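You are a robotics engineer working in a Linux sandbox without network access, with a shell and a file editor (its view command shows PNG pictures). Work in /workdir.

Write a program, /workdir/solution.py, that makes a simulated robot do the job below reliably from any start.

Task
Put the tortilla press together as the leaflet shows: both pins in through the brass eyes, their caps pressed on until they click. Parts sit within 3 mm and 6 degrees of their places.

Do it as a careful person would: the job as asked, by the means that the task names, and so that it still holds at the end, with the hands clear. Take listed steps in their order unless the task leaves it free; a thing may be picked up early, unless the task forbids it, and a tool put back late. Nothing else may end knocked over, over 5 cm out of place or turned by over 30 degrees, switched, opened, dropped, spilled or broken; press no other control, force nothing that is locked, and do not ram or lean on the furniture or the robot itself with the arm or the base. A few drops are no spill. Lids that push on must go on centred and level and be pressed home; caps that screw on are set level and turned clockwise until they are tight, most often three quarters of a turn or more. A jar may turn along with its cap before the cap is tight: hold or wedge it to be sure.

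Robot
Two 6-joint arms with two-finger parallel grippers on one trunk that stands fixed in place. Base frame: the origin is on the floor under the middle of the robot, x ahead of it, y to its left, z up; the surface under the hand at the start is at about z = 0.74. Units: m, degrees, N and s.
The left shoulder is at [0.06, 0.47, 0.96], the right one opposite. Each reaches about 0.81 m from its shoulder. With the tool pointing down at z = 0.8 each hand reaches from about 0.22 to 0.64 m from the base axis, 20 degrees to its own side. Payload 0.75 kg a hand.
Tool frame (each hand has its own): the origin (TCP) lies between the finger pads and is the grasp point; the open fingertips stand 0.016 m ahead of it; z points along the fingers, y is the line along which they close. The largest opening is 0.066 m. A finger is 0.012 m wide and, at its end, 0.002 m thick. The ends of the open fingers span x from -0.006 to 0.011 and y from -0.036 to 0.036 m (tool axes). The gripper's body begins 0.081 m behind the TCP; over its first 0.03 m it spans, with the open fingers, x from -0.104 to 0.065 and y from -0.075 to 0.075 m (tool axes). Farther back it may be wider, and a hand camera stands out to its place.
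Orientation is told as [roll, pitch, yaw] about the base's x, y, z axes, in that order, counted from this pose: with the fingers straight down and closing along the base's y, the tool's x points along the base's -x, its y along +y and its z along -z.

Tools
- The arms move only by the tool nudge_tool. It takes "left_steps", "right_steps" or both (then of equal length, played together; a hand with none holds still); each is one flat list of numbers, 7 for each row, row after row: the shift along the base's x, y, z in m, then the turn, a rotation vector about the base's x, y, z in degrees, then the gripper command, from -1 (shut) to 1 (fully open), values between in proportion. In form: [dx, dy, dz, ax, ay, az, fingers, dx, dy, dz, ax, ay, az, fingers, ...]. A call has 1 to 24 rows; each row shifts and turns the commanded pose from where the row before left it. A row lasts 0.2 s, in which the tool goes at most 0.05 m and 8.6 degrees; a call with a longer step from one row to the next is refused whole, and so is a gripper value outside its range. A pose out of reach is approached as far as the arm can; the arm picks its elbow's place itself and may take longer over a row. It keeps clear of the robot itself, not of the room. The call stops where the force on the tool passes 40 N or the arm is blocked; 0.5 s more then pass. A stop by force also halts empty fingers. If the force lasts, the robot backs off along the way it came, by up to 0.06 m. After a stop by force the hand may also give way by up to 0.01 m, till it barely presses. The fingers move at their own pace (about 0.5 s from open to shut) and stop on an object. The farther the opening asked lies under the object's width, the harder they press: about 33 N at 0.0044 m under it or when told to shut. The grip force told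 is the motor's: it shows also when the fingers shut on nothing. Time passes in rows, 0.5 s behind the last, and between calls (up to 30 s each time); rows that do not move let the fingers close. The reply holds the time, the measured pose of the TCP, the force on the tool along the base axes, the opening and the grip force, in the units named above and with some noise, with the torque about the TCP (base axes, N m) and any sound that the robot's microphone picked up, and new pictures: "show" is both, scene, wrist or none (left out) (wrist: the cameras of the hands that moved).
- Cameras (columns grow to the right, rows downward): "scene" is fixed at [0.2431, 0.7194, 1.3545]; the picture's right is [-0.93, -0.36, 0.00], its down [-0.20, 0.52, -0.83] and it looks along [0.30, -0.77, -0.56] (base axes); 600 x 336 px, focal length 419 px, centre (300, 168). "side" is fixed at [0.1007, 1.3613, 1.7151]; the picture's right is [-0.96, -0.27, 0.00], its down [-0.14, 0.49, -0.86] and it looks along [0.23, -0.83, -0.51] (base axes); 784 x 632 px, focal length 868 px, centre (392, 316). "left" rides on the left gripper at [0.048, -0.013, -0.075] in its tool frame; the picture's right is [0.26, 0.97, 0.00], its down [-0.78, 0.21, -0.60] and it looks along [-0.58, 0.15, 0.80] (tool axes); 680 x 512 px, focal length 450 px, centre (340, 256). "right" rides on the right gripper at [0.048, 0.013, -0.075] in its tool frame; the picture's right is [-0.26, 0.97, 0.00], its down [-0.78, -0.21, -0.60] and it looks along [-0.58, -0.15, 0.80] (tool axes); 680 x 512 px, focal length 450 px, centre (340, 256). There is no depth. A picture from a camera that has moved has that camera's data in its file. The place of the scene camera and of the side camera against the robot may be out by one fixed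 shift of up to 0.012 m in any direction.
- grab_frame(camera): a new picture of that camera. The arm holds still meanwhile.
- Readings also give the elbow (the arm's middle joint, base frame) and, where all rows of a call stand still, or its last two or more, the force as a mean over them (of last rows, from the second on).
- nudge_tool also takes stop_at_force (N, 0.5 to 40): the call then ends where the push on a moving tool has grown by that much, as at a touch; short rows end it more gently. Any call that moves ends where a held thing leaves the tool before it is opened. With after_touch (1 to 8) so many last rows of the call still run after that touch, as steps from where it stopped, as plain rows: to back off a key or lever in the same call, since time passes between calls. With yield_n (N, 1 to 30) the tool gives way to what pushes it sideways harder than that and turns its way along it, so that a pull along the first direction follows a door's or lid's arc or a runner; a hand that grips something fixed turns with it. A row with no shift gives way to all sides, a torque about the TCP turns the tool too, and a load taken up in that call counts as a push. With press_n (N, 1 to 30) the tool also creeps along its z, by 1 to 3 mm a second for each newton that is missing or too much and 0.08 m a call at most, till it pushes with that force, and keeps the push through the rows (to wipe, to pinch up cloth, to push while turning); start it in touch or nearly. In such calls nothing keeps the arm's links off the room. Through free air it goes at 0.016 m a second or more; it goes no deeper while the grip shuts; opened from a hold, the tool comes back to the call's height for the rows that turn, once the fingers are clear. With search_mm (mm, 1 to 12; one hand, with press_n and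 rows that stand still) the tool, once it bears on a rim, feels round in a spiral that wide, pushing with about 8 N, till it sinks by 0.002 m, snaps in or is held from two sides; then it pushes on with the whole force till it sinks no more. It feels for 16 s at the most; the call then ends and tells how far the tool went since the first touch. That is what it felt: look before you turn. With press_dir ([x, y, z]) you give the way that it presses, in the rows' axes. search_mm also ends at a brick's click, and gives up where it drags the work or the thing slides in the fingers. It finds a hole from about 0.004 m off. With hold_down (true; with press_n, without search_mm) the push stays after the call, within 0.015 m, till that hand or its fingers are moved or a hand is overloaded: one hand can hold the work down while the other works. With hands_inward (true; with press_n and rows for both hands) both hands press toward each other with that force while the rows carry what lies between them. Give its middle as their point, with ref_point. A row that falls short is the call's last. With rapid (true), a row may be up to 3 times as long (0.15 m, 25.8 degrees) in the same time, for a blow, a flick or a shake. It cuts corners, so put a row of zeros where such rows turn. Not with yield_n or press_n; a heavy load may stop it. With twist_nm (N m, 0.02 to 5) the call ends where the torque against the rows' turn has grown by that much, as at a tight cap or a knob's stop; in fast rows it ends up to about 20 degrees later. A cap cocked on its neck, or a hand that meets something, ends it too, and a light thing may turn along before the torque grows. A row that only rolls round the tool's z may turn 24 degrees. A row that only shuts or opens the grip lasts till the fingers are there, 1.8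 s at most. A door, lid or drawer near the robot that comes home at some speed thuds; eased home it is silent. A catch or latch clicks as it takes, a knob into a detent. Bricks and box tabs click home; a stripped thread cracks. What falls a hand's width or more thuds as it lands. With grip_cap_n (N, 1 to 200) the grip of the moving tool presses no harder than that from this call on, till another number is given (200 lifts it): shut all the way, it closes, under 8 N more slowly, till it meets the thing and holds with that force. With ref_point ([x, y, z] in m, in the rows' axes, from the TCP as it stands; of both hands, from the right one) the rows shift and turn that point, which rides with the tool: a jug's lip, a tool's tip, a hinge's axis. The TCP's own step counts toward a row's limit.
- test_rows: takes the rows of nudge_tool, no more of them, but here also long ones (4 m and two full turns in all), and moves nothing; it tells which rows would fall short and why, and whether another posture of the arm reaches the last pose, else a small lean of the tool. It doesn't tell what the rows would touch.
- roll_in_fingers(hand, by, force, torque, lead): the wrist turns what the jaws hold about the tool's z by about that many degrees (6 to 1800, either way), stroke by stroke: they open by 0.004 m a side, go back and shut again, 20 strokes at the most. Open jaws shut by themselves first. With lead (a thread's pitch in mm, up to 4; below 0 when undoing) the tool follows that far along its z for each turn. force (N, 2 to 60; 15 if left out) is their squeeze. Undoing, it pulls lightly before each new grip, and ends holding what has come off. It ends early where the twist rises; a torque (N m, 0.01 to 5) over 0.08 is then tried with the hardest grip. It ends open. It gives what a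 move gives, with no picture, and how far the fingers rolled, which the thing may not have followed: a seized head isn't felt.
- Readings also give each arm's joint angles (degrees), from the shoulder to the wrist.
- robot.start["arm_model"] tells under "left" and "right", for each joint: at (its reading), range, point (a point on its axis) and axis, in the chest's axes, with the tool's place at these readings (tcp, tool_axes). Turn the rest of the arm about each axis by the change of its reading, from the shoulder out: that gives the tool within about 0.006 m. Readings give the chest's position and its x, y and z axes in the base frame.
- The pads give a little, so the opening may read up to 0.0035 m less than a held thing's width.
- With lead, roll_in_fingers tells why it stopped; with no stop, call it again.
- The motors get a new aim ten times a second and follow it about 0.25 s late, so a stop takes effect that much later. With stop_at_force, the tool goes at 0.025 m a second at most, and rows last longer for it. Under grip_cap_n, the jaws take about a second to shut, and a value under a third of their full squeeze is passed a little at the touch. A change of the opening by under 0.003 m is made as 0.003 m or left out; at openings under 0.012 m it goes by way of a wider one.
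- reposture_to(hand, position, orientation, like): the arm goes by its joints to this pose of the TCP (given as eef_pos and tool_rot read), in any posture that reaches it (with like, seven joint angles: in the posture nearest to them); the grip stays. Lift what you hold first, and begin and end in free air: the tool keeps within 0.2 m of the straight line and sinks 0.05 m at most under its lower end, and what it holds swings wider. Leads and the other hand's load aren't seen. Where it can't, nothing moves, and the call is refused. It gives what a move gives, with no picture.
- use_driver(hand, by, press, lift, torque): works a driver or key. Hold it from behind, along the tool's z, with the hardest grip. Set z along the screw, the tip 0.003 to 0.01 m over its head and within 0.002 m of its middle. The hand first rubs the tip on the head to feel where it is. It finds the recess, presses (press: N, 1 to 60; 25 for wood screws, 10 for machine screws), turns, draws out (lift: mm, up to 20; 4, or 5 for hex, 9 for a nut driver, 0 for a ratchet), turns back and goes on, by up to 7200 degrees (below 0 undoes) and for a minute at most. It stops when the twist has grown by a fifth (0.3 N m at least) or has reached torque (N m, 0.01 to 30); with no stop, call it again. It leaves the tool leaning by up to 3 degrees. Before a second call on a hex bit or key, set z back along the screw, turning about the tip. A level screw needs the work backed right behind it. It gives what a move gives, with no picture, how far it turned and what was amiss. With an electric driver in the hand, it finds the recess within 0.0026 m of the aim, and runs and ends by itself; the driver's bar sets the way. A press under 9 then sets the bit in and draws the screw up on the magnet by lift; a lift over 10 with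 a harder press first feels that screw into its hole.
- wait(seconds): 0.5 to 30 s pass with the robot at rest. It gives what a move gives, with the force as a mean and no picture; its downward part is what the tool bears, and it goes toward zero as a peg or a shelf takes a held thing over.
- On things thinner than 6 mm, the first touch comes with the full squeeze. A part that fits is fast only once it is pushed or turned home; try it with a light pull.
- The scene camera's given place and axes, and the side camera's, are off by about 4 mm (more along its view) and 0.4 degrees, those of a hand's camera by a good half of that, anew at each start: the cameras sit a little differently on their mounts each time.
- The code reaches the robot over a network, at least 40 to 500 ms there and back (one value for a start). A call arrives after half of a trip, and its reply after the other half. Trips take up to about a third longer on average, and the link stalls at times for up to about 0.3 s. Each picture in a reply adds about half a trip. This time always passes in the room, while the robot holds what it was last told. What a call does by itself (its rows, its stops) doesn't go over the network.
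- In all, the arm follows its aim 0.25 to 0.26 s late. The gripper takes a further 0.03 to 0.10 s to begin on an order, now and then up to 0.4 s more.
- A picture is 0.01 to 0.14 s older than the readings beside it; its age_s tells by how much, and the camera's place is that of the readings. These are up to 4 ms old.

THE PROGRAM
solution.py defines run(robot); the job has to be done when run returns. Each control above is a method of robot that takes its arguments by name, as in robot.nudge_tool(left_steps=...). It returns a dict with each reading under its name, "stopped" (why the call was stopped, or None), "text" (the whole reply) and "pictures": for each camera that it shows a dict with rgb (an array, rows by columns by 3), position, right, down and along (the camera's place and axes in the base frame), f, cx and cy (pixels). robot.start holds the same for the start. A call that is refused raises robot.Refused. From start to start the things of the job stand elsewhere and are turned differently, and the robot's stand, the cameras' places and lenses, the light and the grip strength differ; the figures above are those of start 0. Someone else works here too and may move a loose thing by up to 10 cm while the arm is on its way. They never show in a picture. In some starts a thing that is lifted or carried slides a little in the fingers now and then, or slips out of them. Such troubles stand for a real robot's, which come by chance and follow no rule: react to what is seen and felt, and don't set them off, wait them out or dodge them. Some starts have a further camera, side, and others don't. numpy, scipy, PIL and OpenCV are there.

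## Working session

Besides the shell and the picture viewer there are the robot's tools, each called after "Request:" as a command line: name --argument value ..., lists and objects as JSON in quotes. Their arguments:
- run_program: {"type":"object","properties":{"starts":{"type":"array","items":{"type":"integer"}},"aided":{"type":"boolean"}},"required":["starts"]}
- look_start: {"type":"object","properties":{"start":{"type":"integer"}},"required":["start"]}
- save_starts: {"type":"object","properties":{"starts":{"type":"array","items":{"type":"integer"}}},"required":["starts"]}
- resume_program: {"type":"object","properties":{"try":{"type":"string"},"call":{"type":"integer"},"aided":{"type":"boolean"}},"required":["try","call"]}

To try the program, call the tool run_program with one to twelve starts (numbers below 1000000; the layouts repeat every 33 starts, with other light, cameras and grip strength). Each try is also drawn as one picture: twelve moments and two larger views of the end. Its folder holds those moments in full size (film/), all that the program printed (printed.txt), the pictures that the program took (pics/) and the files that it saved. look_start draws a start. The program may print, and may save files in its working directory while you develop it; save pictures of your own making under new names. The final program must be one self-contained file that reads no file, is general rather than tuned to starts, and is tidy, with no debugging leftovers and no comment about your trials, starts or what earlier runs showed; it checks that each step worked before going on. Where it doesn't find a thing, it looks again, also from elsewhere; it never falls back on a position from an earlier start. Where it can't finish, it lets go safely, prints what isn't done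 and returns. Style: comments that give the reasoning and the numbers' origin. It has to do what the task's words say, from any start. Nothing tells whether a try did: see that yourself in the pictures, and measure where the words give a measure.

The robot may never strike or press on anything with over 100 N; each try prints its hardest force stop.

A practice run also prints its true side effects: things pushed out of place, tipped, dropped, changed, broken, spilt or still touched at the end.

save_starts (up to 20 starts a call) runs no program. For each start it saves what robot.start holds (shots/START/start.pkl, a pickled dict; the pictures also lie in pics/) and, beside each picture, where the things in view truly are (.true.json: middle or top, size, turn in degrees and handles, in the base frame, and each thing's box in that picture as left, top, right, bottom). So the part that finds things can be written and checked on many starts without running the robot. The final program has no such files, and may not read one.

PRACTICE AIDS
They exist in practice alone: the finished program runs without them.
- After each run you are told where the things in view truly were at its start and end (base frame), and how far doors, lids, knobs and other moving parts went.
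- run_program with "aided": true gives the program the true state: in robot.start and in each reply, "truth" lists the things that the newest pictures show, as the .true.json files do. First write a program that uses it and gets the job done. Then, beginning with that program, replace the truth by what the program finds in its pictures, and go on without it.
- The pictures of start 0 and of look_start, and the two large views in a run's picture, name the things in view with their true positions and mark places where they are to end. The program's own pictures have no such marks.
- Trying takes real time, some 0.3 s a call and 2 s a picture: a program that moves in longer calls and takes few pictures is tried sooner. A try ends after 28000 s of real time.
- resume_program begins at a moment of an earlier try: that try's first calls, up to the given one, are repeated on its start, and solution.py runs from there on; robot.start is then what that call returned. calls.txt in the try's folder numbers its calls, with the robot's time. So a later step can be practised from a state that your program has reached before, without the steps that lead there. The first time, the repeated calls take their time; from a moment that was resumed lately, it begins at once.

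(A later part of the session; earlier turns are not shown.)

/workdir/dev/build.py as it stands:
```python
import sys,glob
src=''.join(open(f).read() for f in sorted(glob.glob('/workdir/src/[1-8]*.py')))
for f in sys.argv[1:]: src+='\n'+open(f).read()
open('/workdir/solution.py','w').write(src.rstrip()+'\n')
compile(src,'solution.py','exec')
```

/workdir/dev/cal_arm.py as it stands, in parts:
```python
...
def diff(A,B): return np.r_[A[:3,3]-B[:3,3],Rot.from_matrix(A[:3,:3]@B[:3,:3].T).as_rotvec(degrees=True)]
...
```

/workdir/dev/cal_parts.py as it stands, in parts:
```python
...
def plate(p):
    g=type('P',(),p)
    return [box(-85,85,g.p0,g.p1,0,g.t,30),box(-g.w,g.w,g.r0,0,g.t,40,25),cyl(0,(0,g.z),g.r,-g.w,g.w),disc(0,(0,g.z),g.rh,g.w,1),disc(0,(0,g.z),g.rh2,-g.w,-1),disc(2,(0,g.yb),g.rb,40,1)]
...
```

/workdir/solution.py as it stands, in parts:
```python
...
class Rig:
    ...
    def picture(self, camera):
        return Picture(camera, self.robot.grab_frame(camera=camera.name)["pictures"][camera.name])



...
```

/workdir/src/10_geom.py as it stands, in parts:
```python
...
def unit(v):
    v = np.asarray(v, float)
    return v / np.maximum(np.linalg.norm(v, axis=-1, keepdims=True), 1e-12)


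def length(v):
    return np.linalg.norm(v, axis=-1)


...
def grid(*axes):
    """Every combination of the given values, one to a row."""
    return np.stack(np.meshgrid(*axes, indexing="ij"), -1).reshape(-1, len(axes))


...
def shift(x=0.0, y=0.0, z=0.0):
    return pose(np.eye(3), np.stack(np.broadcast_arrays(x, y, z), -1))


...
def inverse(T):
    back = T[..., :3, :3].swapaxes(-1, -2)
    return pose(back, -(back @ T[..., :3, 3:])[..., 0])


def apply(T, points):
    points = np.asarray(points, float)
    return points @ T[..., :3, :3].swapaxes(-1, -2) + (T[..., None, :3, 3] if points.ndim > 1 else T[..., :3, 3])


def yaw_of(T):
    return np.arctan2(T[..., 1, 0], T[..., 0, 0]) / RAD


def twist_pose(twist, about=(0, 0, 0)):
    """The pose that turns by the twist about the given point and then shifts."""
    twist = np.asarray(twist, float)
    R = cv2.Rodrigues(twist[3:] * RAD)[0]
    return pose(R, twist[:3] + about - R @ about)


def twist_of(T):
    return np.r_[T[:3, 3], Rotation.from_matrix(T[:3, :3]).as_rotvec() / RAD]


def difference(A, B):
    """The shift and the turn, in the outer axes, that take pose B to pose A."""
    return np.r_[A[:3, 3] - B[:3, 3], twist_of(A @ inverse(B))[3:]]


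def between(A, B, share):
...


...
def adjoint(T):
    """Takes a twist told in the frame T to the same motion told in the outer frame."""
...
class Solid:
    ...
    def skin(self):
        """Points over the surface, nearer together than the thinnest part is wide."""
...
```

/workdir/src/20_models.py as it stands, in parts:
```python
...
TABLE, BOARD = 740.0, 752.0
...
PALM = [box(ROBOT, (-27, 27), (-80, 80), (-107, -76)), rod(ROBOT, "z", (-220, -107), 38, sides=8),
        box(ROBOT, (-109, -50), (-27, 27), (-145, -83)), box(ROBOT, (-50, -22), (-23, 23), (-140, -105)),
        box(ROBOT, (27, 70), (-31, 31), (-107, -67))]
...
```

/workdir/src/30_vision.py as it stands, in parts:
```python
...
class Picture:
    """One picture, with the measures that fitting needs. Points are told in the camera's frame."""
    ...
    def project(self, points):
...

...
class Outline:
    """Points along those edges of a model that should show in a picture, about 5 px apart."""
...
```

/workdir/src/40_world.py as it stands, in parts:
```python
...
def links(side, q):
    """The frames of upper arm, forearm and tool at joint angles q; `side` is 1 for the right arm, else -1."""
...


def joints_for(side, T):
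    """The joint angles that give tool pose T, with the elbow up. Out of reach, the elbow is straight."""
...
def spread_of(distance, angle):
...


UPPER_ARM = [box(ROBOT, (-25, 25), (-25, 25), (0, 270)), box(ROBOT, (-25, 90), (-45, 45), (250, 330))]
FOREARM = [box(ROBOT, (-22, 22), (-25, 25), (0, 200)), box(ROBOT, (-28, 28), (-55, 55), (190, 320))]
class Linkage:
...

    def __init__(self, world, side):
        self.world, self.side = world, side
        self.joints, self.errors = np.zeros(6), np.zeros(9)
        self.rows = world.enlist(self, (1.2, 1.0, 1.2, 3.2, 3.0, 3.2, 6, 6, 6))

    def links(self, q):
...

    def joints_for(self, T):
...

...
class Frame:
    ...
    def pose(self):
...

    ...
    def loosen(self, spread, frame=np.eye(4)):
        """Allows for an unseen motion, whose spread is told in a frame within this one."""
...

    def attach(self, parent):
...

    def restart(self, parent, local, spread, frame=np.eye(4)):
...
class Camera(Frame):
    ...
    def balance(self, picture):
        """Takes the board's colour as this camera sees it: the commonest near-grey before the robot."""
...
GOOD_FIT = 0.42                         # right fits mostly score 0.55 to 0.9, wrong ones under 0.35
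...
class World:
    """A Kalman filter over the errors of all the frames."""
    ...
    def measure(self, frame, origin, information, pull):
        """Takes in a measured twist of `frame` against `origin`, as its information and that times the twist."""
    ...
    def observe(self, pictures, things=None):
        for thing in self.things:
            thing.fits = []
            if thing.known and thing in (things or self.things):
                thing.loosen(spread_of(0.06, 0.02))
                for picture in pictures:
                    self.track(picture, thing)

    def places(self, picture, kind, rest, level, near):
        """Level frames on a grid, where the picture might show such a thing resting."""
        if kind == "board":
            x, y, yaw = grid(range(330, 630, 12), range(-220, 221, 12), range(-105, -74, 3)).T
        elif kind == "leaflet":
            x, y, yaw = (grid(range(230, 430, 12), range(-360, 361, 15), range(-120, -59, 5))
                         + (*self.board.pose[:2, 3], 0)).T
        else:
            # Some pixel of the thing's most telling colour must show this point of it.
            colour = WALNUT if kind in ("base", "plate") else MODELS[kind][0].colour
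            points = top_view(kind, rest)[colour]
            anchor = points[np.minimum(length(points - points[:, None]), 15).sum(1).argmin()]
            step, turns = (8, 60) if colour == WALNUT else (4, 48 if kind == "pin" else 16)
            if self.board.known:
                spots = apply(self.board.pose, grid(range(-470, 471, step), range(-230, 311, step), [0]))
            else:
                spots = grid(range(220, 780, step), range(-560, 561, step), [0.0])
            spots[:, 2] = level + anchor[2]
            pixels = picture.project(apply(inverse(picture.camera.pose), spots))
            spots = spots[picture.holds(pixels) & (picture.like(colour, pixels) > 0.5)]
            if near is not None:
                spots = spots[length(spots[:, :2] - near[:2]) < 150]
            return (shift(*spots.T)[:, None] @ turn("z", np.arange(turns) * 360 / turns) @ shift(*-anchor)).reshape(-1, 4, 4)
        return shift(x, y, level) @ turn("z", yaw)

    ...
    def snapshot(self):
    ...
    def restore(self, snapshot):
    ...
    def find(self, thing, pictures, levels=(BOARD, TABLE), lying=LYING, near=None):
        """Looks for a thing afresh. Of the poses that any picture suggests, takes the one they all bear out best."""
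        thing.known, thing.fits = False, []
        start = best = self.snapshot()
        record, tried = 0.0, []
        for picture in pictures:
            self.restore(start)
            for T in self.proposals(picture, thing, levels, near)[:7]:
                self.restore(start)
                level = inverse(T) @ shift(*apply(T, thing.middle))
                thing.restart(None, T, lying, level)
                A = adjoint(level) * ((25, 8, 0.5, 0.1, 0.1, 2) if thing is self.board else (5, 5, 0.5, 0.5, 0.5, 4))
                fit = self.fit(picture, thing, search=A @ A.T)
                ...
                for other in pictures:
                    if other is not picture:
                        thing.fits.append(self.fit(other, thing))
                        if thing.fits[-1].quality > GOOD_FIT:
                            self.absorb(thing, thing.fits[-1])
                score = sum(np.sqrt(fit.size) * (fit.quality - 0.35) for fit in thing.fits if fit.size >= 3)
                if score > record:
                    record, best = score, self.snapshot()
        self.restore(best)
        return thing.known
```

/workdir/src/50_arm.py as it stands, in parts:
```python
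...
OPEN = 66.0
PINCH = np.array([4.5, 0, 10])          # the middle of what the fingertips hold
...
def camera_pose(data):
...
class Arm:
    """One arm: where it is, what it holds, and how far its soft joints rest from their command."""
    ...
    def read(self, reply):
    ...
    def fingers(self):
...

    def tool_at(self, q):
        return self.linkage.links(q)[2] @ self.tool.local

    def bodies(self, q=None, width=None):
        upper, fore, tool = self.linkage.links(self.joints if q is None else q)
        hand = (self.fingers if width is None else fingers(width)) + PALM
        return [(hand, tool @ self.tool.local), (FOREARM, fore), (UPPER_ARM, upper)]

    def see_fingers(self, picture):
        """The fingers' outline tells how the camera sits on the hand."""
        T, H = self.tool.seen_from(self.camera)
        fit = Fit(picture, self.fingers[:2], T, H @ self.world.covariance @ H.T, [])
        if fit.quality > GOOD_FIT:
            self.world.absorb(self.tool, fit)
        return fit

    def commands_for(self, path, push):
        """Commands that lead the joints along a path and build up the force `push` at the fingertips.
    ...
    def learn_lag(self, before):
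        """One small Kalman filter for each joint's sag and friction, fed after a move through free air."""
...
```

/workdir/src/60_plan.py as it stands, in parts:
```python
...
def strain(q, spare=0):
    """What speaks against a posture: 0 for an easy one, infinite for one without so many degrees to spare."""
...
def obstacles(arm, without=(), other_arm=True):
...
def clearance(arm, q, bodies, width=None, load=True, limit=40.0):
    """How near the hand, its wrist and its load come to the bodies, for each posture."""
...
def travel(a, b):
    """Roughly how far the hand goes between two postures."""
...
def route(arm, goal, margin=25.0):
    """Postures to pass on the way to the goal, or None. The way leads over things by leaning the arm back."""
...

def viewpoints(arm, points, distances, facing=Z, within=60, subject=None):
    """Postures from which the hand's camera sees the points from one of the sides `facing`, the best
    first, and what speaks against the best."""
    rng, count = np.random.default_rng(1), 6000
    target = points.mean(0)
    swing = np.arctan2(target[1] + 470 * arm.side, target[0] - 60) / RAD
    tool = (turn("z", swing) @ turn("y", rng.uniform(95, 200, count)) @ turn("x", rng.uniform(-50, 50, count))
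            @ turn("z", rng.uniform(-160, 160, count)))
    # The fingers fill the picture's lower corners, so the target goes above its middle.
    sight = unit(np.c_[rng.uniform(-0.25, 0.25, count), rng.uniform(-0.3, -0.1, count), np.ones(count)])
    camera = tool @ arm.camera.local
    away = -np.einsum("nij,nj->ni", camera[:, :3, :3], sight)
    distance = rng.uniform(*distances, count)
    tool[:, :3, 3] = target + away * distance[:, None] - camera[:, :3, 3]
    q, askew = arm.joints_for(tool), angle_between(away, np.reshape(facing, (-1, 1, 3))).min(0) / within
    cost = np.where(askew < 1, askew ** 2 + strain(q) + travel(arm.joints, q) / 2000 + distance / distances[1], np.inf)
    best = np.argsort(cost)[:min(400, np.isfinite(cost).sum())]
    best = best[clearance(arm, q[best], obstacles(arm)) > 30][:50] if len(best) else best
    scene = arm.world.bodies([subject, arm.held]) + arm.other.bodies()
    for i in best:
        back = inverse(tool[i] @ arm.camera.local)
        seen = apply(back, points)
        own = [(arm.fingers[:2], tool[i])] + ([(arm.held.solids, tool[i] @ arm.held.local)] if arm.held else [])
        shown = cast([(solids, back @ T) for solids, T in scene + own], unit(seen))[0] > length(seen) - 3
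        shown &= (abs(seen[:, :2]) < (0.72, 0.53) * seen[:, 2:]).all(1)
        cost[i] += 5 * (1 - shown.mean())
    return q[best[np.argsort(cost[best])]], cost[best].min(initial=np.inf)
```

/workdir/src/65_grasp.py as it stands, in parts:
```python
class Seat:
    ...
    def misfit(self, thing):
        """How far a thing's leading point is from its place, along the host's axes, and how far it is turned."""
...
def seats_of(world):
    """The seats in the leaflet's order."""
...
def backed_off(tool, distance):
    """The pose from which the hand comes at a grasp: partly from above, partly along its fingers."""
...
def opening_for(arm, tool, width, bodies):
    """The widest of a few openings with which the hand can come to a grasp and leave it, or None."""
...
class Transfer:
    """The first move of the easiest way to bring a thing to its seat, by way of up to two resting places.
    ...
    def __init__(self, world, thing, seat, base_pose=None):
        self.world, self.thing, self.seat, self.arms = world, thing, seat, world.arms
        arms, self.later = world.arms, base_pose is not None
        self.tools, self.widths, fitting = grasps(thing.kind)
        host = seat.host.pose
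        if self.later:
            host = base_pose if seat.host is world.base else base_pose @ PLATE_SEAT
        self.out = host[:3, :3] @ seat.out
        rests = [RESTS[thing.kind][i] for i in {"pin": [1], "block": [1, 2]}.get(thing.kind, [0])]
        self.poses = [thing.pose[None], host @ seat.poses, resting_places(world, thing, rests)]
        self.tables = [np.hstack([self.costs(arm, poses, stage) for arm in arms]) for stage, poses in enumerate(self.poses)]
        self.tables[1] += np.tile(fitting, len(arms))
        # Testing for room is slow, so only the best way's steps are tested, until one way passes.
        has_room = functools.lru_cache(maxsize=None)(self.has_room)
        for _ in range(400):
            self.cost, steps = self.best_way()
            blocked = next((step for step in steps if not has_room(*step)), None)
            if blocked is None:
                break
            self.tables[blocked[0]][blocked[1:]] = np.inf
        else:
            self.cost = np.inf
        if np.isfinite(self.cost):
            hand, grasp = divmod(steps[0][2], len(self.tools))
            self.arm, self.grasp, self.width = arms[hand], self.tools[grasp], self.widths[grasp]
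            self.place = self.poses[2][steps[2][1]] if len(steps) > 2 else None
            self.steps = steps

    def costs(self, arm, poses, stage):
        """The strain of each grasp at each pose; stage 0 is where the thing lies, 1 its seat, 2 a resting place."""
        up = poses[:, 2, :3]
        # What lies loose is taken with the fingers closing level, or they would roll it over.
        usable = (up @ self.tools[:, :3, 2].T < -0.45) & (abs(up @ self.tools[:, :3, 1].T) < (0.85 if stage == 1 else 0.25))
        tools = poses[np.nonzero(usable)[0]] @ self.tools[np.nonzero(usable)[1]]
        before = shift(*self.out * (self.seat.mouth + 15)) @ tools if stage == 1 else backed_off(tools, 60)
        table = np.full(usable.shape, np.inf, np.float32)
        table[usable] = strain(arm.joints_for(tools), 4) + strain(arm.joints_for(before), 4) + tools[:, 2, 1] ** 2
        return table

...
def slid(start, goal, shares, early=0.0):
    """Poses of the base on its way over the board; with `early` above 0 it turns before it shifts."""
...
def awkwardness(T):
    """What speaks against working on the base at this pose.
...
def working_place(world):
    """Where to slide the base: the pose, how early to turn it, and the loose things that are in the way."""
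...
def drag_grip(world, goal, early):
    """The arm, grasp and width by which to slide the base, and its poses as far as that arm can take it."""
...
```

```bash
cd /workdir && cat > src/70_rig.py <<'E'
# ------------------------------------------------------------------------------------ moving

class Trouble(Exception):
    """A step did not go as planned."""


PARKED = np.array([5.0, -28, 112, 0, 85, 0])
NO_PUSH = np.zeros(3)


class Rig:
    """Moves the arms along joint paths, making up for their sag and friction."""

    def __init__(self, robot):
        self.robot, self.world = robot, World()
        self.arms = [Arm(self.world, name, robot.start) for name in ("left", "right")]
        self.clicked = False
        for arm in self.arms:
            self.recommand(arm)

    def take(self, reply):
        self.clicked |= "click" in reply["text"]
        for arm in self.arms:
            arm.read(reply)

    def recommand(self, arm):
        """The robot does not tell its commanded pose, so at the start and after a stop it is given a known one."""
        arm.command, arm.lean = arm.joints - arm.lag[:, 0], np.zeros(6)
        T = links(arm.side, arm.command)[2]
        angles = Rotation.from_matrix(T[:3, :3] * (-1, 1, -1)).as_euler("xyz", degrees=True)
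        try:
            self.take(self.robot.reposture_to(hand=arm.name, position=list(T[:3, 3] / 1000), orientation=list(angles)))
        except self.robot.Refused:
            arm.lag_covariance[:, 0, 0] += 1

    def send(self, commands):
        """Plays each arm's joint commands, a row for each or as many as the limits of a row demand."""
        rows = {}
        for arm, path in commands.items():
            rows[arm] = [arm.command]
            for command in path:
                step = difference(*links(arm.side, [command, rows[arm][-1]])[2])
                pieces = int(max(length(step[:3]) / 47, length(step[3:]) / 8.1)) + 1
                rows[arm] += list(np.linspace(rows[arm][-1], command, pieces + 1)[1:])
        count = max(map(len, rows.values())) + 1        # two rows at rest give the force as a mean
        for first in range(0, count, 24):
            steps = {}
            for arm, path in rows.items():
                part = [path[min(i, len(path) - 1)] for i in range(first, min(first + 24, count) + 1)]
                tools, arm.command = links(arm.side, part)[2], part[-1]
                steps[arm.name + "_steps"] = [float(value) for a, b in zip(tools, tools[1:]) for value in
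                                              (*difference(b, a) * spread_of(0.001, 1), 2 * arm.opening / OPEN - 1)]
            reply = self.robot.nudge_tool(**steps)
            self.take(reply)
            if reply["stopped"] or "out of reach" in reply["text"]:
                for arm in commands:
                    self.recommand(arm)
                raise Trouble(reply["stopped"] or "a pose was out of reach")

    def follow(self, ways, pace=40.0, pushes=None):
        """Leads arms through their postures, about `pace` mm to a row.

        Arms that may touch something are given `pushes`, the forces they are to press with. What they
        then lag is the work's doing, so nothing is learnt from it.
        """
        commands, before = {}, {arm: arm.joints for arm in ways}
        for arm, way in ways.items():
            corners = [arm.joints, *way]
            path = np.vstack([np.linspace(a, b, int(travel(a, b) / 15) + 2) for a, b in zip(corners, corners[1:])])
            tools = links(arm.side, path)[2]
            moves = np.array([difference(b, a) for a, b in zip(tools, tools[1:])])
            rows = np.r_[0, np.cumsum(np.maximum(length(moves[:, :3]) / pace, length(moves[:, 3:]) / min(pace / 4, 7)))]
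            # The first and last rows are short ones, so that nothing is jerked.
            shares = np.cumsum([0.4, *np.ones(int(rows[-1] + 0.2)), 0.4])
            wanted = np.array([np.interp(shares / shares[-1] * rows[-1], rows, angles) for angles in path.T]).T
            commands[arm] = arm.commands_for(wanted, pushes[arm] if pushes else NO_PUSH)
        self.send(commands)
        if not pushes:
            for arm in ways:
                arm.learn_lag(before[arm])

    def go(self, arm, postures):
        """Takes the arm through free air to the first of the postures that it can get to."""
        for goal in postures[:6]:
            way = route(arm, goal)
            if way is not None:
                return self.follow({arm: way}, 24 if arm.held else 40)
        raise Trouble(f"the {arm.name} arm has no free way")

    def slide(self, arm, goal, pace=10.0, push=None):
        self.follow({arm: arm.line_to(goal)}, pace, None if push is None else {arm: push})

    def settle(self, arm, goal, tolerance, point=PINCH, along=Z):
        """Goes to a pose, again and again until a point of the hand is close enough, above all across `along`."""
        for _ in range(7):
            self.slide(arm, goal, 6)
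            miss = apply(goal, point) - apply(arm.tool.pose, point)
            if length(miss - 0.5 * along * (miss @ along)) < tolerance:
                break

    def creep(self, arm, start, direction, distance, limit, step=2.5):
        """Advances from the pose `start` in short steps, until the distance is gone or the force reaches the limit."""
        rest, resisted = arm.force, 0.0
        gone = (arm.tool.pose - start)[:3, 3] @ direction
        for _ in range(int(distance / step) + 12):
            self.slide(arm, shift(*direction * min(gone + step, distance + 1)) @ start, 2, direction * resisted)
            gone = (arm.tool.pose - start)[:3, 3] @ direction
            resisted = max((rest - arm.force) @ direction, 0)
            if gone > distance - 0.5 or resisted > limit:
                break
        return gone

    def relax(self, arm):
        """Takes all push off the arm, so that it does not spring when the fingers open."""
        arm.lean = np.zeros(6)
        self.send({arm: np.linspace(arm.command, arm.joints - arm.lag[:, 0], 4)[1:]})

    def grip(self, arm, opening):
        arm.opening = min(opening, OPEN)
        self.send({arm: [arm.command] * 3})


E
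python3 - <<'E'
p='/workdir/src/50_arm.py';s=open(p).read()
old=s[s.index("    def tool_at(self, q):"):s.index("    def bodies(self, q=None")]
new='''    def line_to(self, goal):
        """Postures along the straight way to a tool pose."""
        step = difference(goal, self.tool.pose)
        shares = np.linspace(0, 1, int(length(step) / 15) + 2)[1:]
        way = self.joints_for(np.array([between(self.tool.pose, goal, share) for share in shares]))
        if not np.isfinite(strain(way, -8)).all() or abs(np.diff([self.joints, *way], axis=0)).max() > 40:
            raise Trouble(f"the {self.name} arm cannot go straight on")
        return way

'''
s=s.replace(old,new)
old=s[s.index("    def bodies(self, q=None"):s.index("    def see_fingers")]
new='''    def bodies(self):
        return [(self.fingers + PALM, self.tool.pose), (FOREARM, self.linkage.fore), (UPPER_ARM, self.linkage.upper)]

'''
s=s.replace(old,new)
open(p,'w').write(s)
p='/workdir/src/40_world.py';s=open(p).read()
s=s.replace('''        thing.known, thing.fits = False, []
        start = best = self.snapshot()
''','''        thing.fits = []
        best = self.snapshot()
        thing.known = False
        start = self.snapshot()
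''').replace('''        self.restore(best)
        return thing.known''','''        self.restore(best)
        return record > 0''')
open(p,'w').write(s)
E
cat > src/80_job.py <<'E'
# ----------------------------------------------------------------------------------- the job

class Job(Rig):
    def __init__(self, robot):
        super().__init__(robot)
        self.fixed = [Camera(self.world, name, None, camera_pose(data), spread_of(8, 0.4))
                      for name, data in robot.start["pictures"].items() if name in ("scene", "side")]
        self.seats = seats_of(self.world)

    # ---- looking

    def picture(self, camera):
        return Picture(camera, self.robot.grab_frame(camera=camera.name)["pictures"][camera.name])

    def look(self, arms, *things):
        pictures = [self.picture(arm.camera) for arm in arms]
        self.world.observe(pictures, [self.world.base, self.world.plate, *things])
        return pictures

    def park(self, *arms):
        for arm in arms:
            if travel(arm.joints, PARKED) > 60:
                self.go(arm, [PARKED])

    def watch(self, arms, points, distances, facing=Z, subject=None):
        """Takes the one of the arms that gets the better view to where it sees the points."""
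        views = {arm: viewpoints(arm, points, distances, facing, subject) for arm in arms}
        arm = min(arms, key=lambda arm: views[arm][1])
        arm.opening = OPEN
        self.go(arm, views[arm][0])
        return arm

    def take_stock(self, pictures):
        world = self.world
        for picture in pictures:
            picture.camera.balance(picture)
        world.observe(pictures)
        for thing in world.things:
            if not thing.known and (world.board.known or thing in world.things[:3]):
                world.find(thing, pictures, world.levels_for(thing))

    def survey(self):
        world = self.world
        self.follow({arm: [arm.joints + (0, -10, 4, 0, 0, 0), PARKED] for arm in self.arms})
        self.take_stock([self.picture(camera) for camera in self.fixed])
        for reach in ((-60, 160), (80, 350)):
            for arm in self.arms:
                points = apply(world.board.pose, grid(arm.side * np.linspace(*reach, 5), np.linspace(-150, 190, 5), [20]))
                self.park(arm.other)
                self.watch([arm], points, (380, 520))
                picture = self.picture(arm.camera)
                arm.see_fingers(picture)
                self.take_stock([picture])

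    def inspect(self, thing):
        """Finds a loose thing afresh from close by, where its two ends can be told apart."""
        T = thing.pose
        across = {"cap": 0.8, "lever": 0.6, "block": 0.6}.get(thing.kind, 0) * unit(T[:3, 0] * (1, 1, 0))
        points = apply(T, thing.skin[::len(thing.skin) // 15])
        near = 130 + 0.6 * np.ptp(thing.skin, axis=0).max()
        arm = self.watch(self.arms, points, (near, near + 90), [Z + across, Z - across], thing)
        pictures = self.look([arm], self.world.board)
        if not self.world.find(thing, pictures, self.world.levels_for(thing), near=points.mean(0)):
            raise Trouble(f"the {thing.kind} is not where it was")

    # ---- handling

    def seize(self, arm, thing, grasp, width):
        """Shuts the hand on a thing, aiming by the hand's own camera on the way."""
        opening = opening_for(arm, thing.pose @ grasp, width, obstacles(arm, other_arm=False)) or width + 8
        arm.opening = min(opening, OPEN)
        self.go(arm, [arm.joints_for(backed_off(thing.pose @ grasp, 60))])
        for distance in (24, 0):
            self.look([arm], thing)
            if not thing.seen:
                raise Trouble(f"the {thing.kind} is not where it was")
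            self.settle(arm, backed_off(thing.pose @ grasp, distance), 1.2)
        self.grip(arm, 0)
        # The pads give, so the opening reads up to 3.5 mm under the width.
        if not width - 5 < arm.width < width + 2.5:
            raise Trouble(f"the {thing.kind} is not in the fingers")

    def pick(self, arm, thing, grasp, width):
        self.park(arm.other)
        self.seize(arm, thing, grasp, width)
        self.hold(arm, thing, grasp)
        self.slide(arm, shift(z=45) @ arm.tool.pose)
        self.check_hold(arm)

    def hold(self, arm, thing, grasp):
        """From now on the thing goes with the hand, whose pads have centred and squared it."""
        arm.held = thing
        thing.attach(arm.tool)
        thing.loosen((1, 3, 1, 3, 2, 3), grasp @ shift(*PINCH))
        A = adjoint(inverse(grasp @ shift(*PINCH)))
        information = A.T @ np.diag(np.array([99, 0.5, 99, 1.5, 99, 1.5]) ** -2.0) @ A
        self.world.measure(thing, arm.tool, information, information @ twist_of(inverse(grasp @ thing.local)))

    def check_hold(self, arm, *watchers):
        """Sees how the thing lies in the fingers now. It pivots most easily about the line they close along."""
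        thing = arm.held
        thing.loosen((0.7, 0.2, 0.7, 0.7, 2, 0.7), inverse(thing.local) @ shift(*PINCH))
        self.look([arm, *watchers], thing)
        if arm.width < 5 or not thing.seen:
            raise Trouble(f"the {thing.kind} has slipped")

    def let_go(self, arm, host=None):
        thing = arm.held
        self.relax(arm)
        if thing:
            thing.attach(host)
            thing.loosen(spread_of(1, 1.5), shift(*thing.middle))
        arm.held = None
        width = round(arm.width)
        self.grip(arm, opening_for(arm, arm.tool.pose, width, obstacles(arm, [thing], other_arm=False)) or width + 12)
        self.slide(arm, backed_off(arm.tool.pose, 60))

    def put_down(self, arm, place):
        thing = arm.held
        self.go(arm, [arm.joints_for(shift(z=40) @ place @ inverse(thing.local))])
        self.check_hold(arm)
        above = shift(z=6) @ place @ inverse(thing.local)
        self.settle(arm, above, 2)
        self.creep(arm, above, -Z, 14, 5)
        self.let_go(arm)

    def fetch(self, thing, seat):
        """Gets a thing into a hand that can bring it to its seat, by way of resting places if need be."""
        for _ in range(4):
            self.inspect(thing)
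            move = Transfer(self.world, thing, seat)
            self.pick(move.arm, thing, move.grasp, move.width)
            if move.place is None:
                return move.arm
            self.put_down(move.arm, move.place)
        raise Trouble(f"the {thing.kind} cannot be got into the right grip")

    def position_base(self):
        """Slides the base to where both hands can work on it, having first cleared its way."""
        world, base = self.world, self.world.base
        goal, early, in_way = working_place(world)
        if awkwardness(base.pose) < awkwardness(goal) + 1.5:
            return
        world.reserved = [(base.solids[:1], T) for T in slid(base.pose, goal, np.linspace(0, 1, 7), early)]
        for thing in reversed(in_way):
            self.inspect(thing)
            move = Transfer(world, thing, next(seat for seat in self.seats if thing in seat.things), goal)
            self.pick(move.arm, thing, move.grasp, move.width)
            self.put_down(move.arm, move.place)
        world.reserved = []
        for _ in range(5):
            arm, grasp, width, poses = drag_grip(world, goal, early)
            self.park(arm.other)
            self.seize(arm, base, grasp, width)
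            self.drag(arm, poses)
            self.let_go(arm)
            self.inspect(base)
            if awkwardness(base.pose) < awkwardness(goal) + 0.8:
                break

    def drag(self, arm, poses):
        base = self.world.base
        grasp, rest = inverse(base.pose) @ arm.tool.pose, arm.force
        for T in [*poses[1:], poses[-1], poses[-1]]:
            self.slide(arm, T @ grasp, 5, 0.8 * (rest - arm.force) * (1, 1, 0))
        base.restart(None, slid(base.pose, arm.tool.pose @ inverse(grasp), 1.0), (3, 3, 0.5, 0.5, 0.5, 3))

    # ---- fitting

    def present(self, arm, seat):
        """Brings the held part to just before its seat, and returns the pose chosen for it in the host's frame."""
        thing = arm.held
        out = seat.host.pose[:3, :3] @ seat.out
        tools = seat.host.pose @ seat.poses @ inverse(thing.local)
        q = arm.joints_for(shift(*np.outer(out, (0, seat.mouth / 2, seat.mouth + 20)))[:, None] @ tools)
        costs = strain(q).sum(0) + tools[:, 2, 1] ** 2
        bodies = obstacles(arm, other_arm=False)
        for i in np.argsort(costs)[:np.isfinite(costs).sum()]:
            if clearance(arm, q[:, i], bodies, load=False).min() > -1.5:
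                self.go(arm, [q[-1, i]])
                return seat.poses[i]
        raise Trouble(f"the {thing.kind} lies badly in the fingers")

    def enter(self, arm, seat, wanted, watchers, play):
        """Aims the held part at the mouth and tries it; where it does not go in, tries a little to each side."""
        thing, across = arm.held, np.roll(seat.out, 1)
        for turns in range(7):
            aside = apply(twist_pose(np.r_[0, 0, 0, seat.out * 180 * turns]), across) * play * 0.6 * ((turns + 1) // 2)
            for _ in range(4):
                self.check_hold(arm, *watchers)
                out = seat.host.pose[:3, :3] @ seat.out
                before = seat.host.pose @ shift(*seat.out * (seat.mouth + 3) + aside) @ wanted @ inverse(thing.local)
                lead = apply(thing.local, seat.lead)
                miss = apply(before, lead) - apply(arm.tool.pose, lead)
                self.settle(arm, before, 0.5, lead, out)
                if length(miss) < 2.5:
                    break
            self.creep(arm, before, -out, 10, 4)
            self.check_hold(arm, *watchers)
            if seat.misfit(thing)[0] @ seat.out < seat.mouth - 3.5:
                return
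            self.slide(arm, before, 3, NO_PUSH)
        raise Trouble(f"the {thing.kind} does not go in")

    def fit_bar(self, seat, thing):
        arm = self.fetch(thing, seat)
        wanted = self.present(arm, seat)
        bore = seat.host.pose @ shift(*apply(wanted, seat.lead))
        self.watch([arm.other], apply(bore, grid((-31, -13, 13, 31), (-10, 10), (14, 30))), (150, 240), Z, thing)
        wall = np.sign(wanted[1, 3]) * Y
        self.enter(arm, seat, shift(*-1.2 * wall) @ wanted, [arm.other], 1.0)
        self.creep(arm, arm.tool.pose, -Z, 30, 6)
        self.check_hold(arm, arm.other)
        self.creep(arm, arm.tool.pose, bore[:3, :3] @ wall, 5, 5)
        self.check_hold(arm, arm.other)
        self.let_go(arm, seat.host)
        self.look([arm.other], thing)

    def fit_pin(self, seat, thing):
        arm = self.fetch(thing, seat)
        wanted = self.present(arm, seat)
        self.enter(arm, seat, wanted, [], 2.0)
        self.creep(arm, arm.tool.pose, -seat.host.pose[:3, 0], 75, 8, 4)
        self.check_hold(arm)
        self.let_go(arm, seat.host)
        self.look([arm], thing)

    def fit_block(self, seat, thing):
        arm = self.fetch(thing, seat)
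        wanted = self.present(arm, seat)
        self.enter(arm, seat, wanted, [], 0.8)
        self.creep(arm, arm.tool.pose, -Z, 14, 8)
        self.let_go(arm, seat.host)
        self.look([arm], thing)


E
python3 - <<'E'
p='/workdir/src/40_world.py';s=open(p).read()
s=s.replace('''    def places(self, picture''','''    def levels_for(self, thing):
        """The heights of the surfaces on which a thing may lie."""
        if thing in (self.board, self.leaflet):
            return [TABLE]
        if thing.kind in ("pin", "cap", "block"):
            return [BOARD, TABLE] + [BOARD + 40] * (self.plate.parent is self.base)
        return [BOARD]

    def places(self, picture''')
open(p,'w').write(s)
p='/workdir/src/60_plan.py';s=open(p).read()
s=s.replace("facing=Z, within=60, subject=None","facing, subject").replace(".min(0) / within",".min(0) / 55").replace("own = [(arm.fingers[:2], tool[i])] + ([(arm.held.solids, tool[i] @ arm.held.local)] if arm.held else [])","own = [(fingers(OPEN)[:2], tool[i])]").replace("arm.world.bodies([subject, arm.held])","arm.world.bodies([subject])")
open(p,'w').write(s)
p='/workdir/src/65_grasp.py';s=open(p).read()
old=s[s.index("        else:\n            self.cost = np.inf"):s.index("    def costs(self")]
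new='''        if blocked or not steps:
            raise Trouble(f"no hand can bring the {thing.kind} to its place")
        hand, grasp = divmod(steps[0][2], len(self.tools))
        self.arm, self.grasp, self.width = arms[hand], self.tools[grasp], self.widths[grasp]
        self.place = self.poses[2][steps[2][1]] if len(steps) > 2 else None
        self.steps = steps

'''
s=s.replace(old,new)
open(p,'w').write(s)
E
cat > dev/trace.py <<'E'
import pickle,time,traceback,os
np.set_printoptions(suppress=True,linewidth=200,precision=1)
_LOG=open('trace.txt','w');_S={'n':0,'depth':0,'pic':0}
def log(*a): print('%4d'%_S['n'],' '*_S['depth'],*a,file=_LOG,flush=True)
def _name(x):
    if isinstance(x,(Arm,Seat)): return x.name
    if isinstance(x,Thing): return x.kind
    if isinstance(x,np.ndarray) and x.shape==(4,4): return str(x[:3,3].round())
    if isinstance(x,(int,float)): return '%.1f'%x
    return ''
def _wrap(cls,name,after=None,quiet=False):
    f=getattr(cls,name,None)
    if f is None: return
    def g(self,*a,**k):
        if not quiet: log(name,*filter(None,map(_name,a)))
        _S['depth']+=1
        try: r=f(self,*a,**k)
        except Trouble as e:
            if not hasattr(e,'told'): e.told=1;log('TROUBLE',e)
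            raise
        finally: _S['depth']-=1
        if after: after(self,r,*a,**k)
        return r
    setattr(cls,name,g)
def _draw(world,pic):
    im=(255*(np.clip(pic.rgb[:,:,::-1],0,255)/255.)**.7).astype(np.uint8).copy()
    for th in world.things:
        for f in th.fits:
            if f.picture is pic:
                o=Outline(pic,f.solids,f.pose,f.others)
                for p in pic.project(apply(f.pose,o.points)): cv2.circle(im,tuple((p*8).round().astype(int)),7,(0,255,0) if f.quality>GOOD_FIT else (255,0,255),-1,cv2.LINE_AA,3)
    cv2.imwrite('o%03d.jpg'%pic.n,im,[cv2.IMWRITE_JPEG_QUALITY,92])
def _fits(w): return ' '.join(t.kind[:3]+':'+','.join('%s%d/%d'%(f.picture.camera.name[0],100*f.quality,f.size) for f in t.fits) for t in w.things if t.fits)
def _observed(w,r,pics,*a,**k):
    job=_S['job'];m=''
    for t in w.things:
        for s in job.seats:
            if t.fits and t in s.things and s.host.known and length(s.misfit(t)[0]*(1-.7*abs(s.out)))<40: m+=' | %s %s %.1f'%(s.name,*s.misfit(t))
    for a in job.arms:
        if a.held and hasattr(a,'_g'): m+=' slip '+str(twist_of(shift(*-PINCH)@a.held.local@a._g@shift(*PINCH)))
    log(' seen',[p.n for p in pics],_fits(w),m)
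    for p in pics: _draw(w,p)
def _found(w,r,t,pics,*a,**k):
    log(' find',t.kind,r,apply(t.pose,t.middle),'%.0f'%yaw_of(t.pose),t.pose[2,:3],[(int(100*f.quality),int(f.size)) for f in t.fits])
    for p in pics: _draw(w,p)
def _pic(job,p,*a):
    p.n=_S['n'];w=job.world;old=[t.fits for t in w.things]
    for t in w.things: t.fits=[]
    pickle.dump(dict(cov=w.covariance.astype(np.float64),members=[{k:(('M',w.members.index(v)) if any(v is m for m in w.members) else v) for k,v in vars(m).items() if k not in('world','solids','skin','fits')} for m in w.members],
      arms=[{k:(('M',w.members.index(v)) if any(v is m for m in w.members) else v) for k,v in vars(a).items() if k!='world'} for a in w.arms]),open('w%03d.pkl'%p.n,'wb'))
    for t,f in zip(w.things,old): t.fits=f
def _slid(job,r,ways,pace=40,pushes=None):
    if pace<=10:
        for arm,way in ways.items():
            goal=arm.linkage.links(way[-1])[2]@arm.tool.local
            log('  .',arm.name[0],arm.tool.pose[:3,3],'err',difference(arm.tool.pose,goal),'F',arm.force,'w%.1f'%arm.width,'' if not pushes else 'push %.1f'%length(pushes[arm]))
class _Robot:
    def __init__(s,r): s.r=r;s.start=r.start;s.Refused=r.Refused
    def __getattr__(s,k):
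        def f(**kw):
            _S['n']+=1
            try: o=getattr(s.r,k)(**kw)
            except s.r.Refused as e: log('REFUSED',k,e);raise
            extra=[l for l in o['text'].split('\n') if not l.startswith(('left','right','chest','time'))]
            if extra and k!='grab_frame': log('TEXT',k,extra)
            _S['last']=o;return o
        return f
for _n in [n for n in vars(Job) if not n.startswith('_') and n not in('picture','look','check_hold','hold','park','take_stock','part_in','is_done')]+['creep','recommand']: _wrap(Job,_n)
_wrap(Job,'grip',lambda j,r,a,*x:log(' width %.1f'%a.width,'F',a.force,'grip',_S['last'].get(a.name+'_grip_force')),True)
_wrap(Job,'hold',lambda j,r,a,t,g:setattr(a,'_g',g),True)
_wrap(Job,'picture',_pic,True);_wrap(Job,'follow',_slid,True);_wrap(World,'observe',_observed,True);_wrap(World,'find',_found,True)
_wrap(Job,'__init__',lambda j,*a:_S.update(job=j),True)
_wrap(Transfer,'__init__',lambda t,*a,**k:log(' plan %.1f'%t.cost,t.arm.name,'z',(t.thing.pose@t.grasp)[:3,2],'x',(t.thing.pose@t.grasp)[:3,0],'place',None if t.place is None else (apply(t.place,t.thing.middle),int(yaw_of(t.place)))),True)
E
cat > dev/x_1.py <<'E'
def run(robot):
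    job=Job(_Robot(robot));w=job.world;S=job.seats
    try:
        job.survey();job.position_base()
        job.fit_bar(S[0],w.plate);job.fit_pin(S[1],w.pins[0]);job.fit_block(S[3],w.block);job.fit_bar(S[4],w.lever);job.fit_pin(S[5],w.pins[1])
    except Exception: log(traceback.format_exc())
E
python3 dev/build.py dev/trace.py dev/x_1.py
```

```text
(no output)
```

Request:
run_program --starts '[28,32,4]' --aided true

```text
start 28: the program ran to its end; ended at 145 s after 78 calls; force stops 0; side effects: press pin0 is still touched; picture: runs/012_start28/film.png
truly, at the start (base frame, m): press base middle [0.427, 0.008, 0.805], turned -90.0 degrees; top plate middle [0.447, 0.233, 0.772], turned -90.0 degrees; brass wear block middle [0.484, -0.288, 0.766], turned -42.0 degrees; walnut lever middle [0.405, -0.142, 0.765], turned -90.0 degrees; red-headed pivot pin middle [0.427, -0.255, 0.762], turned 172.0 degrees; red-headed pivot pin middle [0.352, -0.255, 0.762], turned 172.0 degrees; red pin cap middle [0.282, 0.277, 0.762], turned 175.0 degrees; red pin cap middle [0.282, 0.187, 0.762], turned 175.0 degrees; grey prep board middle [0.402, 0.008, 0.752], turned -90.0 degrees; press leaflet middle [0.692, 0.014, 0.873], turned -87.0 degrees
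truly, at the end (base frame, m): press base middle [0.427, 0.007, 0.805], turned -90.0 degrees; top plate middle [0.442, 0.006, 0.797], turned -90.0 degrees; brass wear block middle [0.484, -0.288, 0.766], turned -42.0 degrees; walnut lever middle [0.405, -0.142, 0.765], turned -90.0 degrees; red-headed pivot pin middle [0.527, -0.088, 0.801], turned 179.0 degrees; red-headed pivot pin middle [0.352, -0.255, 0.762], turned 172.0 degrees; red pin cap middle [0.282, 0.277, 0.762], turned 175.0 degrees; red pin cap middle [0.282, 0.187, 0.762], turned 175.0 degrees; grey prep board middle [0.402, 0.008, 0.752], turned -90.0 degrees; press leaflet middle [0.692, 0.014, 0.873], turned -87.0 degrees; red tape gun middle [0.474, 0.519, 0.769], turned 10.0 degrees
truly, parts that move: brown carton back bottom flap turns from 90 (shut) to 0 (open) degrees: 0 at the start, 0 to 0 on the way, 0 at the end

start 32: the program ran to its end; ended at 59 s after 20 calls; force stops 0; side effects: none; picture: runs/012_start32/film.png
truly, at the start (base frame, m): press base middle [0.531, -0.019, 0.805], turned -94.0 degrees; top plate middle [0.585, 0.192, 0.772], turned -98.0 degrees; brass wear block middle [0.666, -0.322, 0.766], turned -125.0 degrees; walnut lever middle [0.354, -0.245, 0.765], turned 9.0 degrees; red-headed pivot pin middle [0.529, -0.298, 0.762], turned 172.0 degrees; red-headed pivot pin middle [0.454, -0.297, 0.762], turned 172.0 degrees; red pin cap middle [0.386, 0.236, 0.762], turned 174.0 degrees; red pin cap middle [0.386, 0.146, 0.762], turned 174.0 degrees; grey prep board middle [0.505, -0.035, 0.752], turned -90.0 degrees
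truly, at the end (base frame, m): press base middle [0.531, -0.019, 0.805], turned -94.0 degrees; top plate middle [0.585, 0.192, 0.772], turned -98.0 degrees; brass wear block middle [0.666, -0.322, 0.766], turned -125.0 degrees; walnut lever middle [0.354, -0.245, 0.765], turned 9.0 degrees; red-headed pivot pin middle [0.529, -0.298, 0.762], turned 172.0 degrees; red-headed pivot pin middle [0.454, -0.297, 0.762], turned 172.0 degrees; red pin cap middle [0.386, 0.236, 0.762], turned 174.0 degrees; red pin cap middle [0.386, 0.146, 0.762], turned 174.0 degrees; grey prep board middle [0.505, -0.035, 0.752], turned -90.0 degrees; red tape gun middle [0.574, 0.469, 0.769], turned 10.0 degrees; press leaflet middle [0.841, -0.073, 0.873], turned -87.0 degrees

start 4: the program ran to its end; ended at 375 s after 190 calls; force stops 0; side effects: press pin1 is still touched; picture: runs/012_start4/film.png
truly, at the start (base frame, m): press base middle [0.508, -0.022, 0.805], turned -1.0 degrees; top plate middle [0.49, 0.272, 0.772], turned -89.0 degrees; brass wear block middle [0.57, -0.274, 0.766], turned -103.0 degrees; walnut lever middle [0.292, -0.138, 0.765], turned -180.0 degrees; red-headed pivot pin middle [0.478, -0.216, 0.762], turned 173.0 degrees; red-headed pivot pin middle [0.403, -0.217, 0.762], turned 173.0 degrees; red pin cap middle [0.324, 0.315, 0.762], turned 176.0 degrees; red pin cap middle [0.325, 0.225, 0.762], turned 176.0 degrees; grey prep board middle [0.449, 0.047, 0.752], turned -89.0 degrees
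truly, at the end (base frame, m): press base middle [0.414, 0.004, 0.805], turned -89.0 degrees; top plate middle [0.429, 0.003, 0.797], turned -89.0 degrees; brass wear block middle [0.57, -0.274, 0.766], turned -103.0 degrees; walnut lever middle [0.323, -0.262, 0.765], turned -179.0 degrees; red-headed pivot pin middle [0.478, -0.216, 0.762], turned 173.0 degrees; red-headed pivot pin middle [0.517, -0.013, 0.805], turned 177.0 degrees; red pin cap middle [0.324, 0.315, 0.762], turned 176.0 degrees; red pin cap middle [0.325, 0.225, 0.762], turned 176.0 degrees; grey prep board middle [0.448, 0.047, 0.752], turned -89.0 degrees; press leaflet middle [0.788, 0.074, 0.873], turned -96.0 degrees; red tape gun middle [0.524, 0.569, 0.769], turned 10.0 degrees
```

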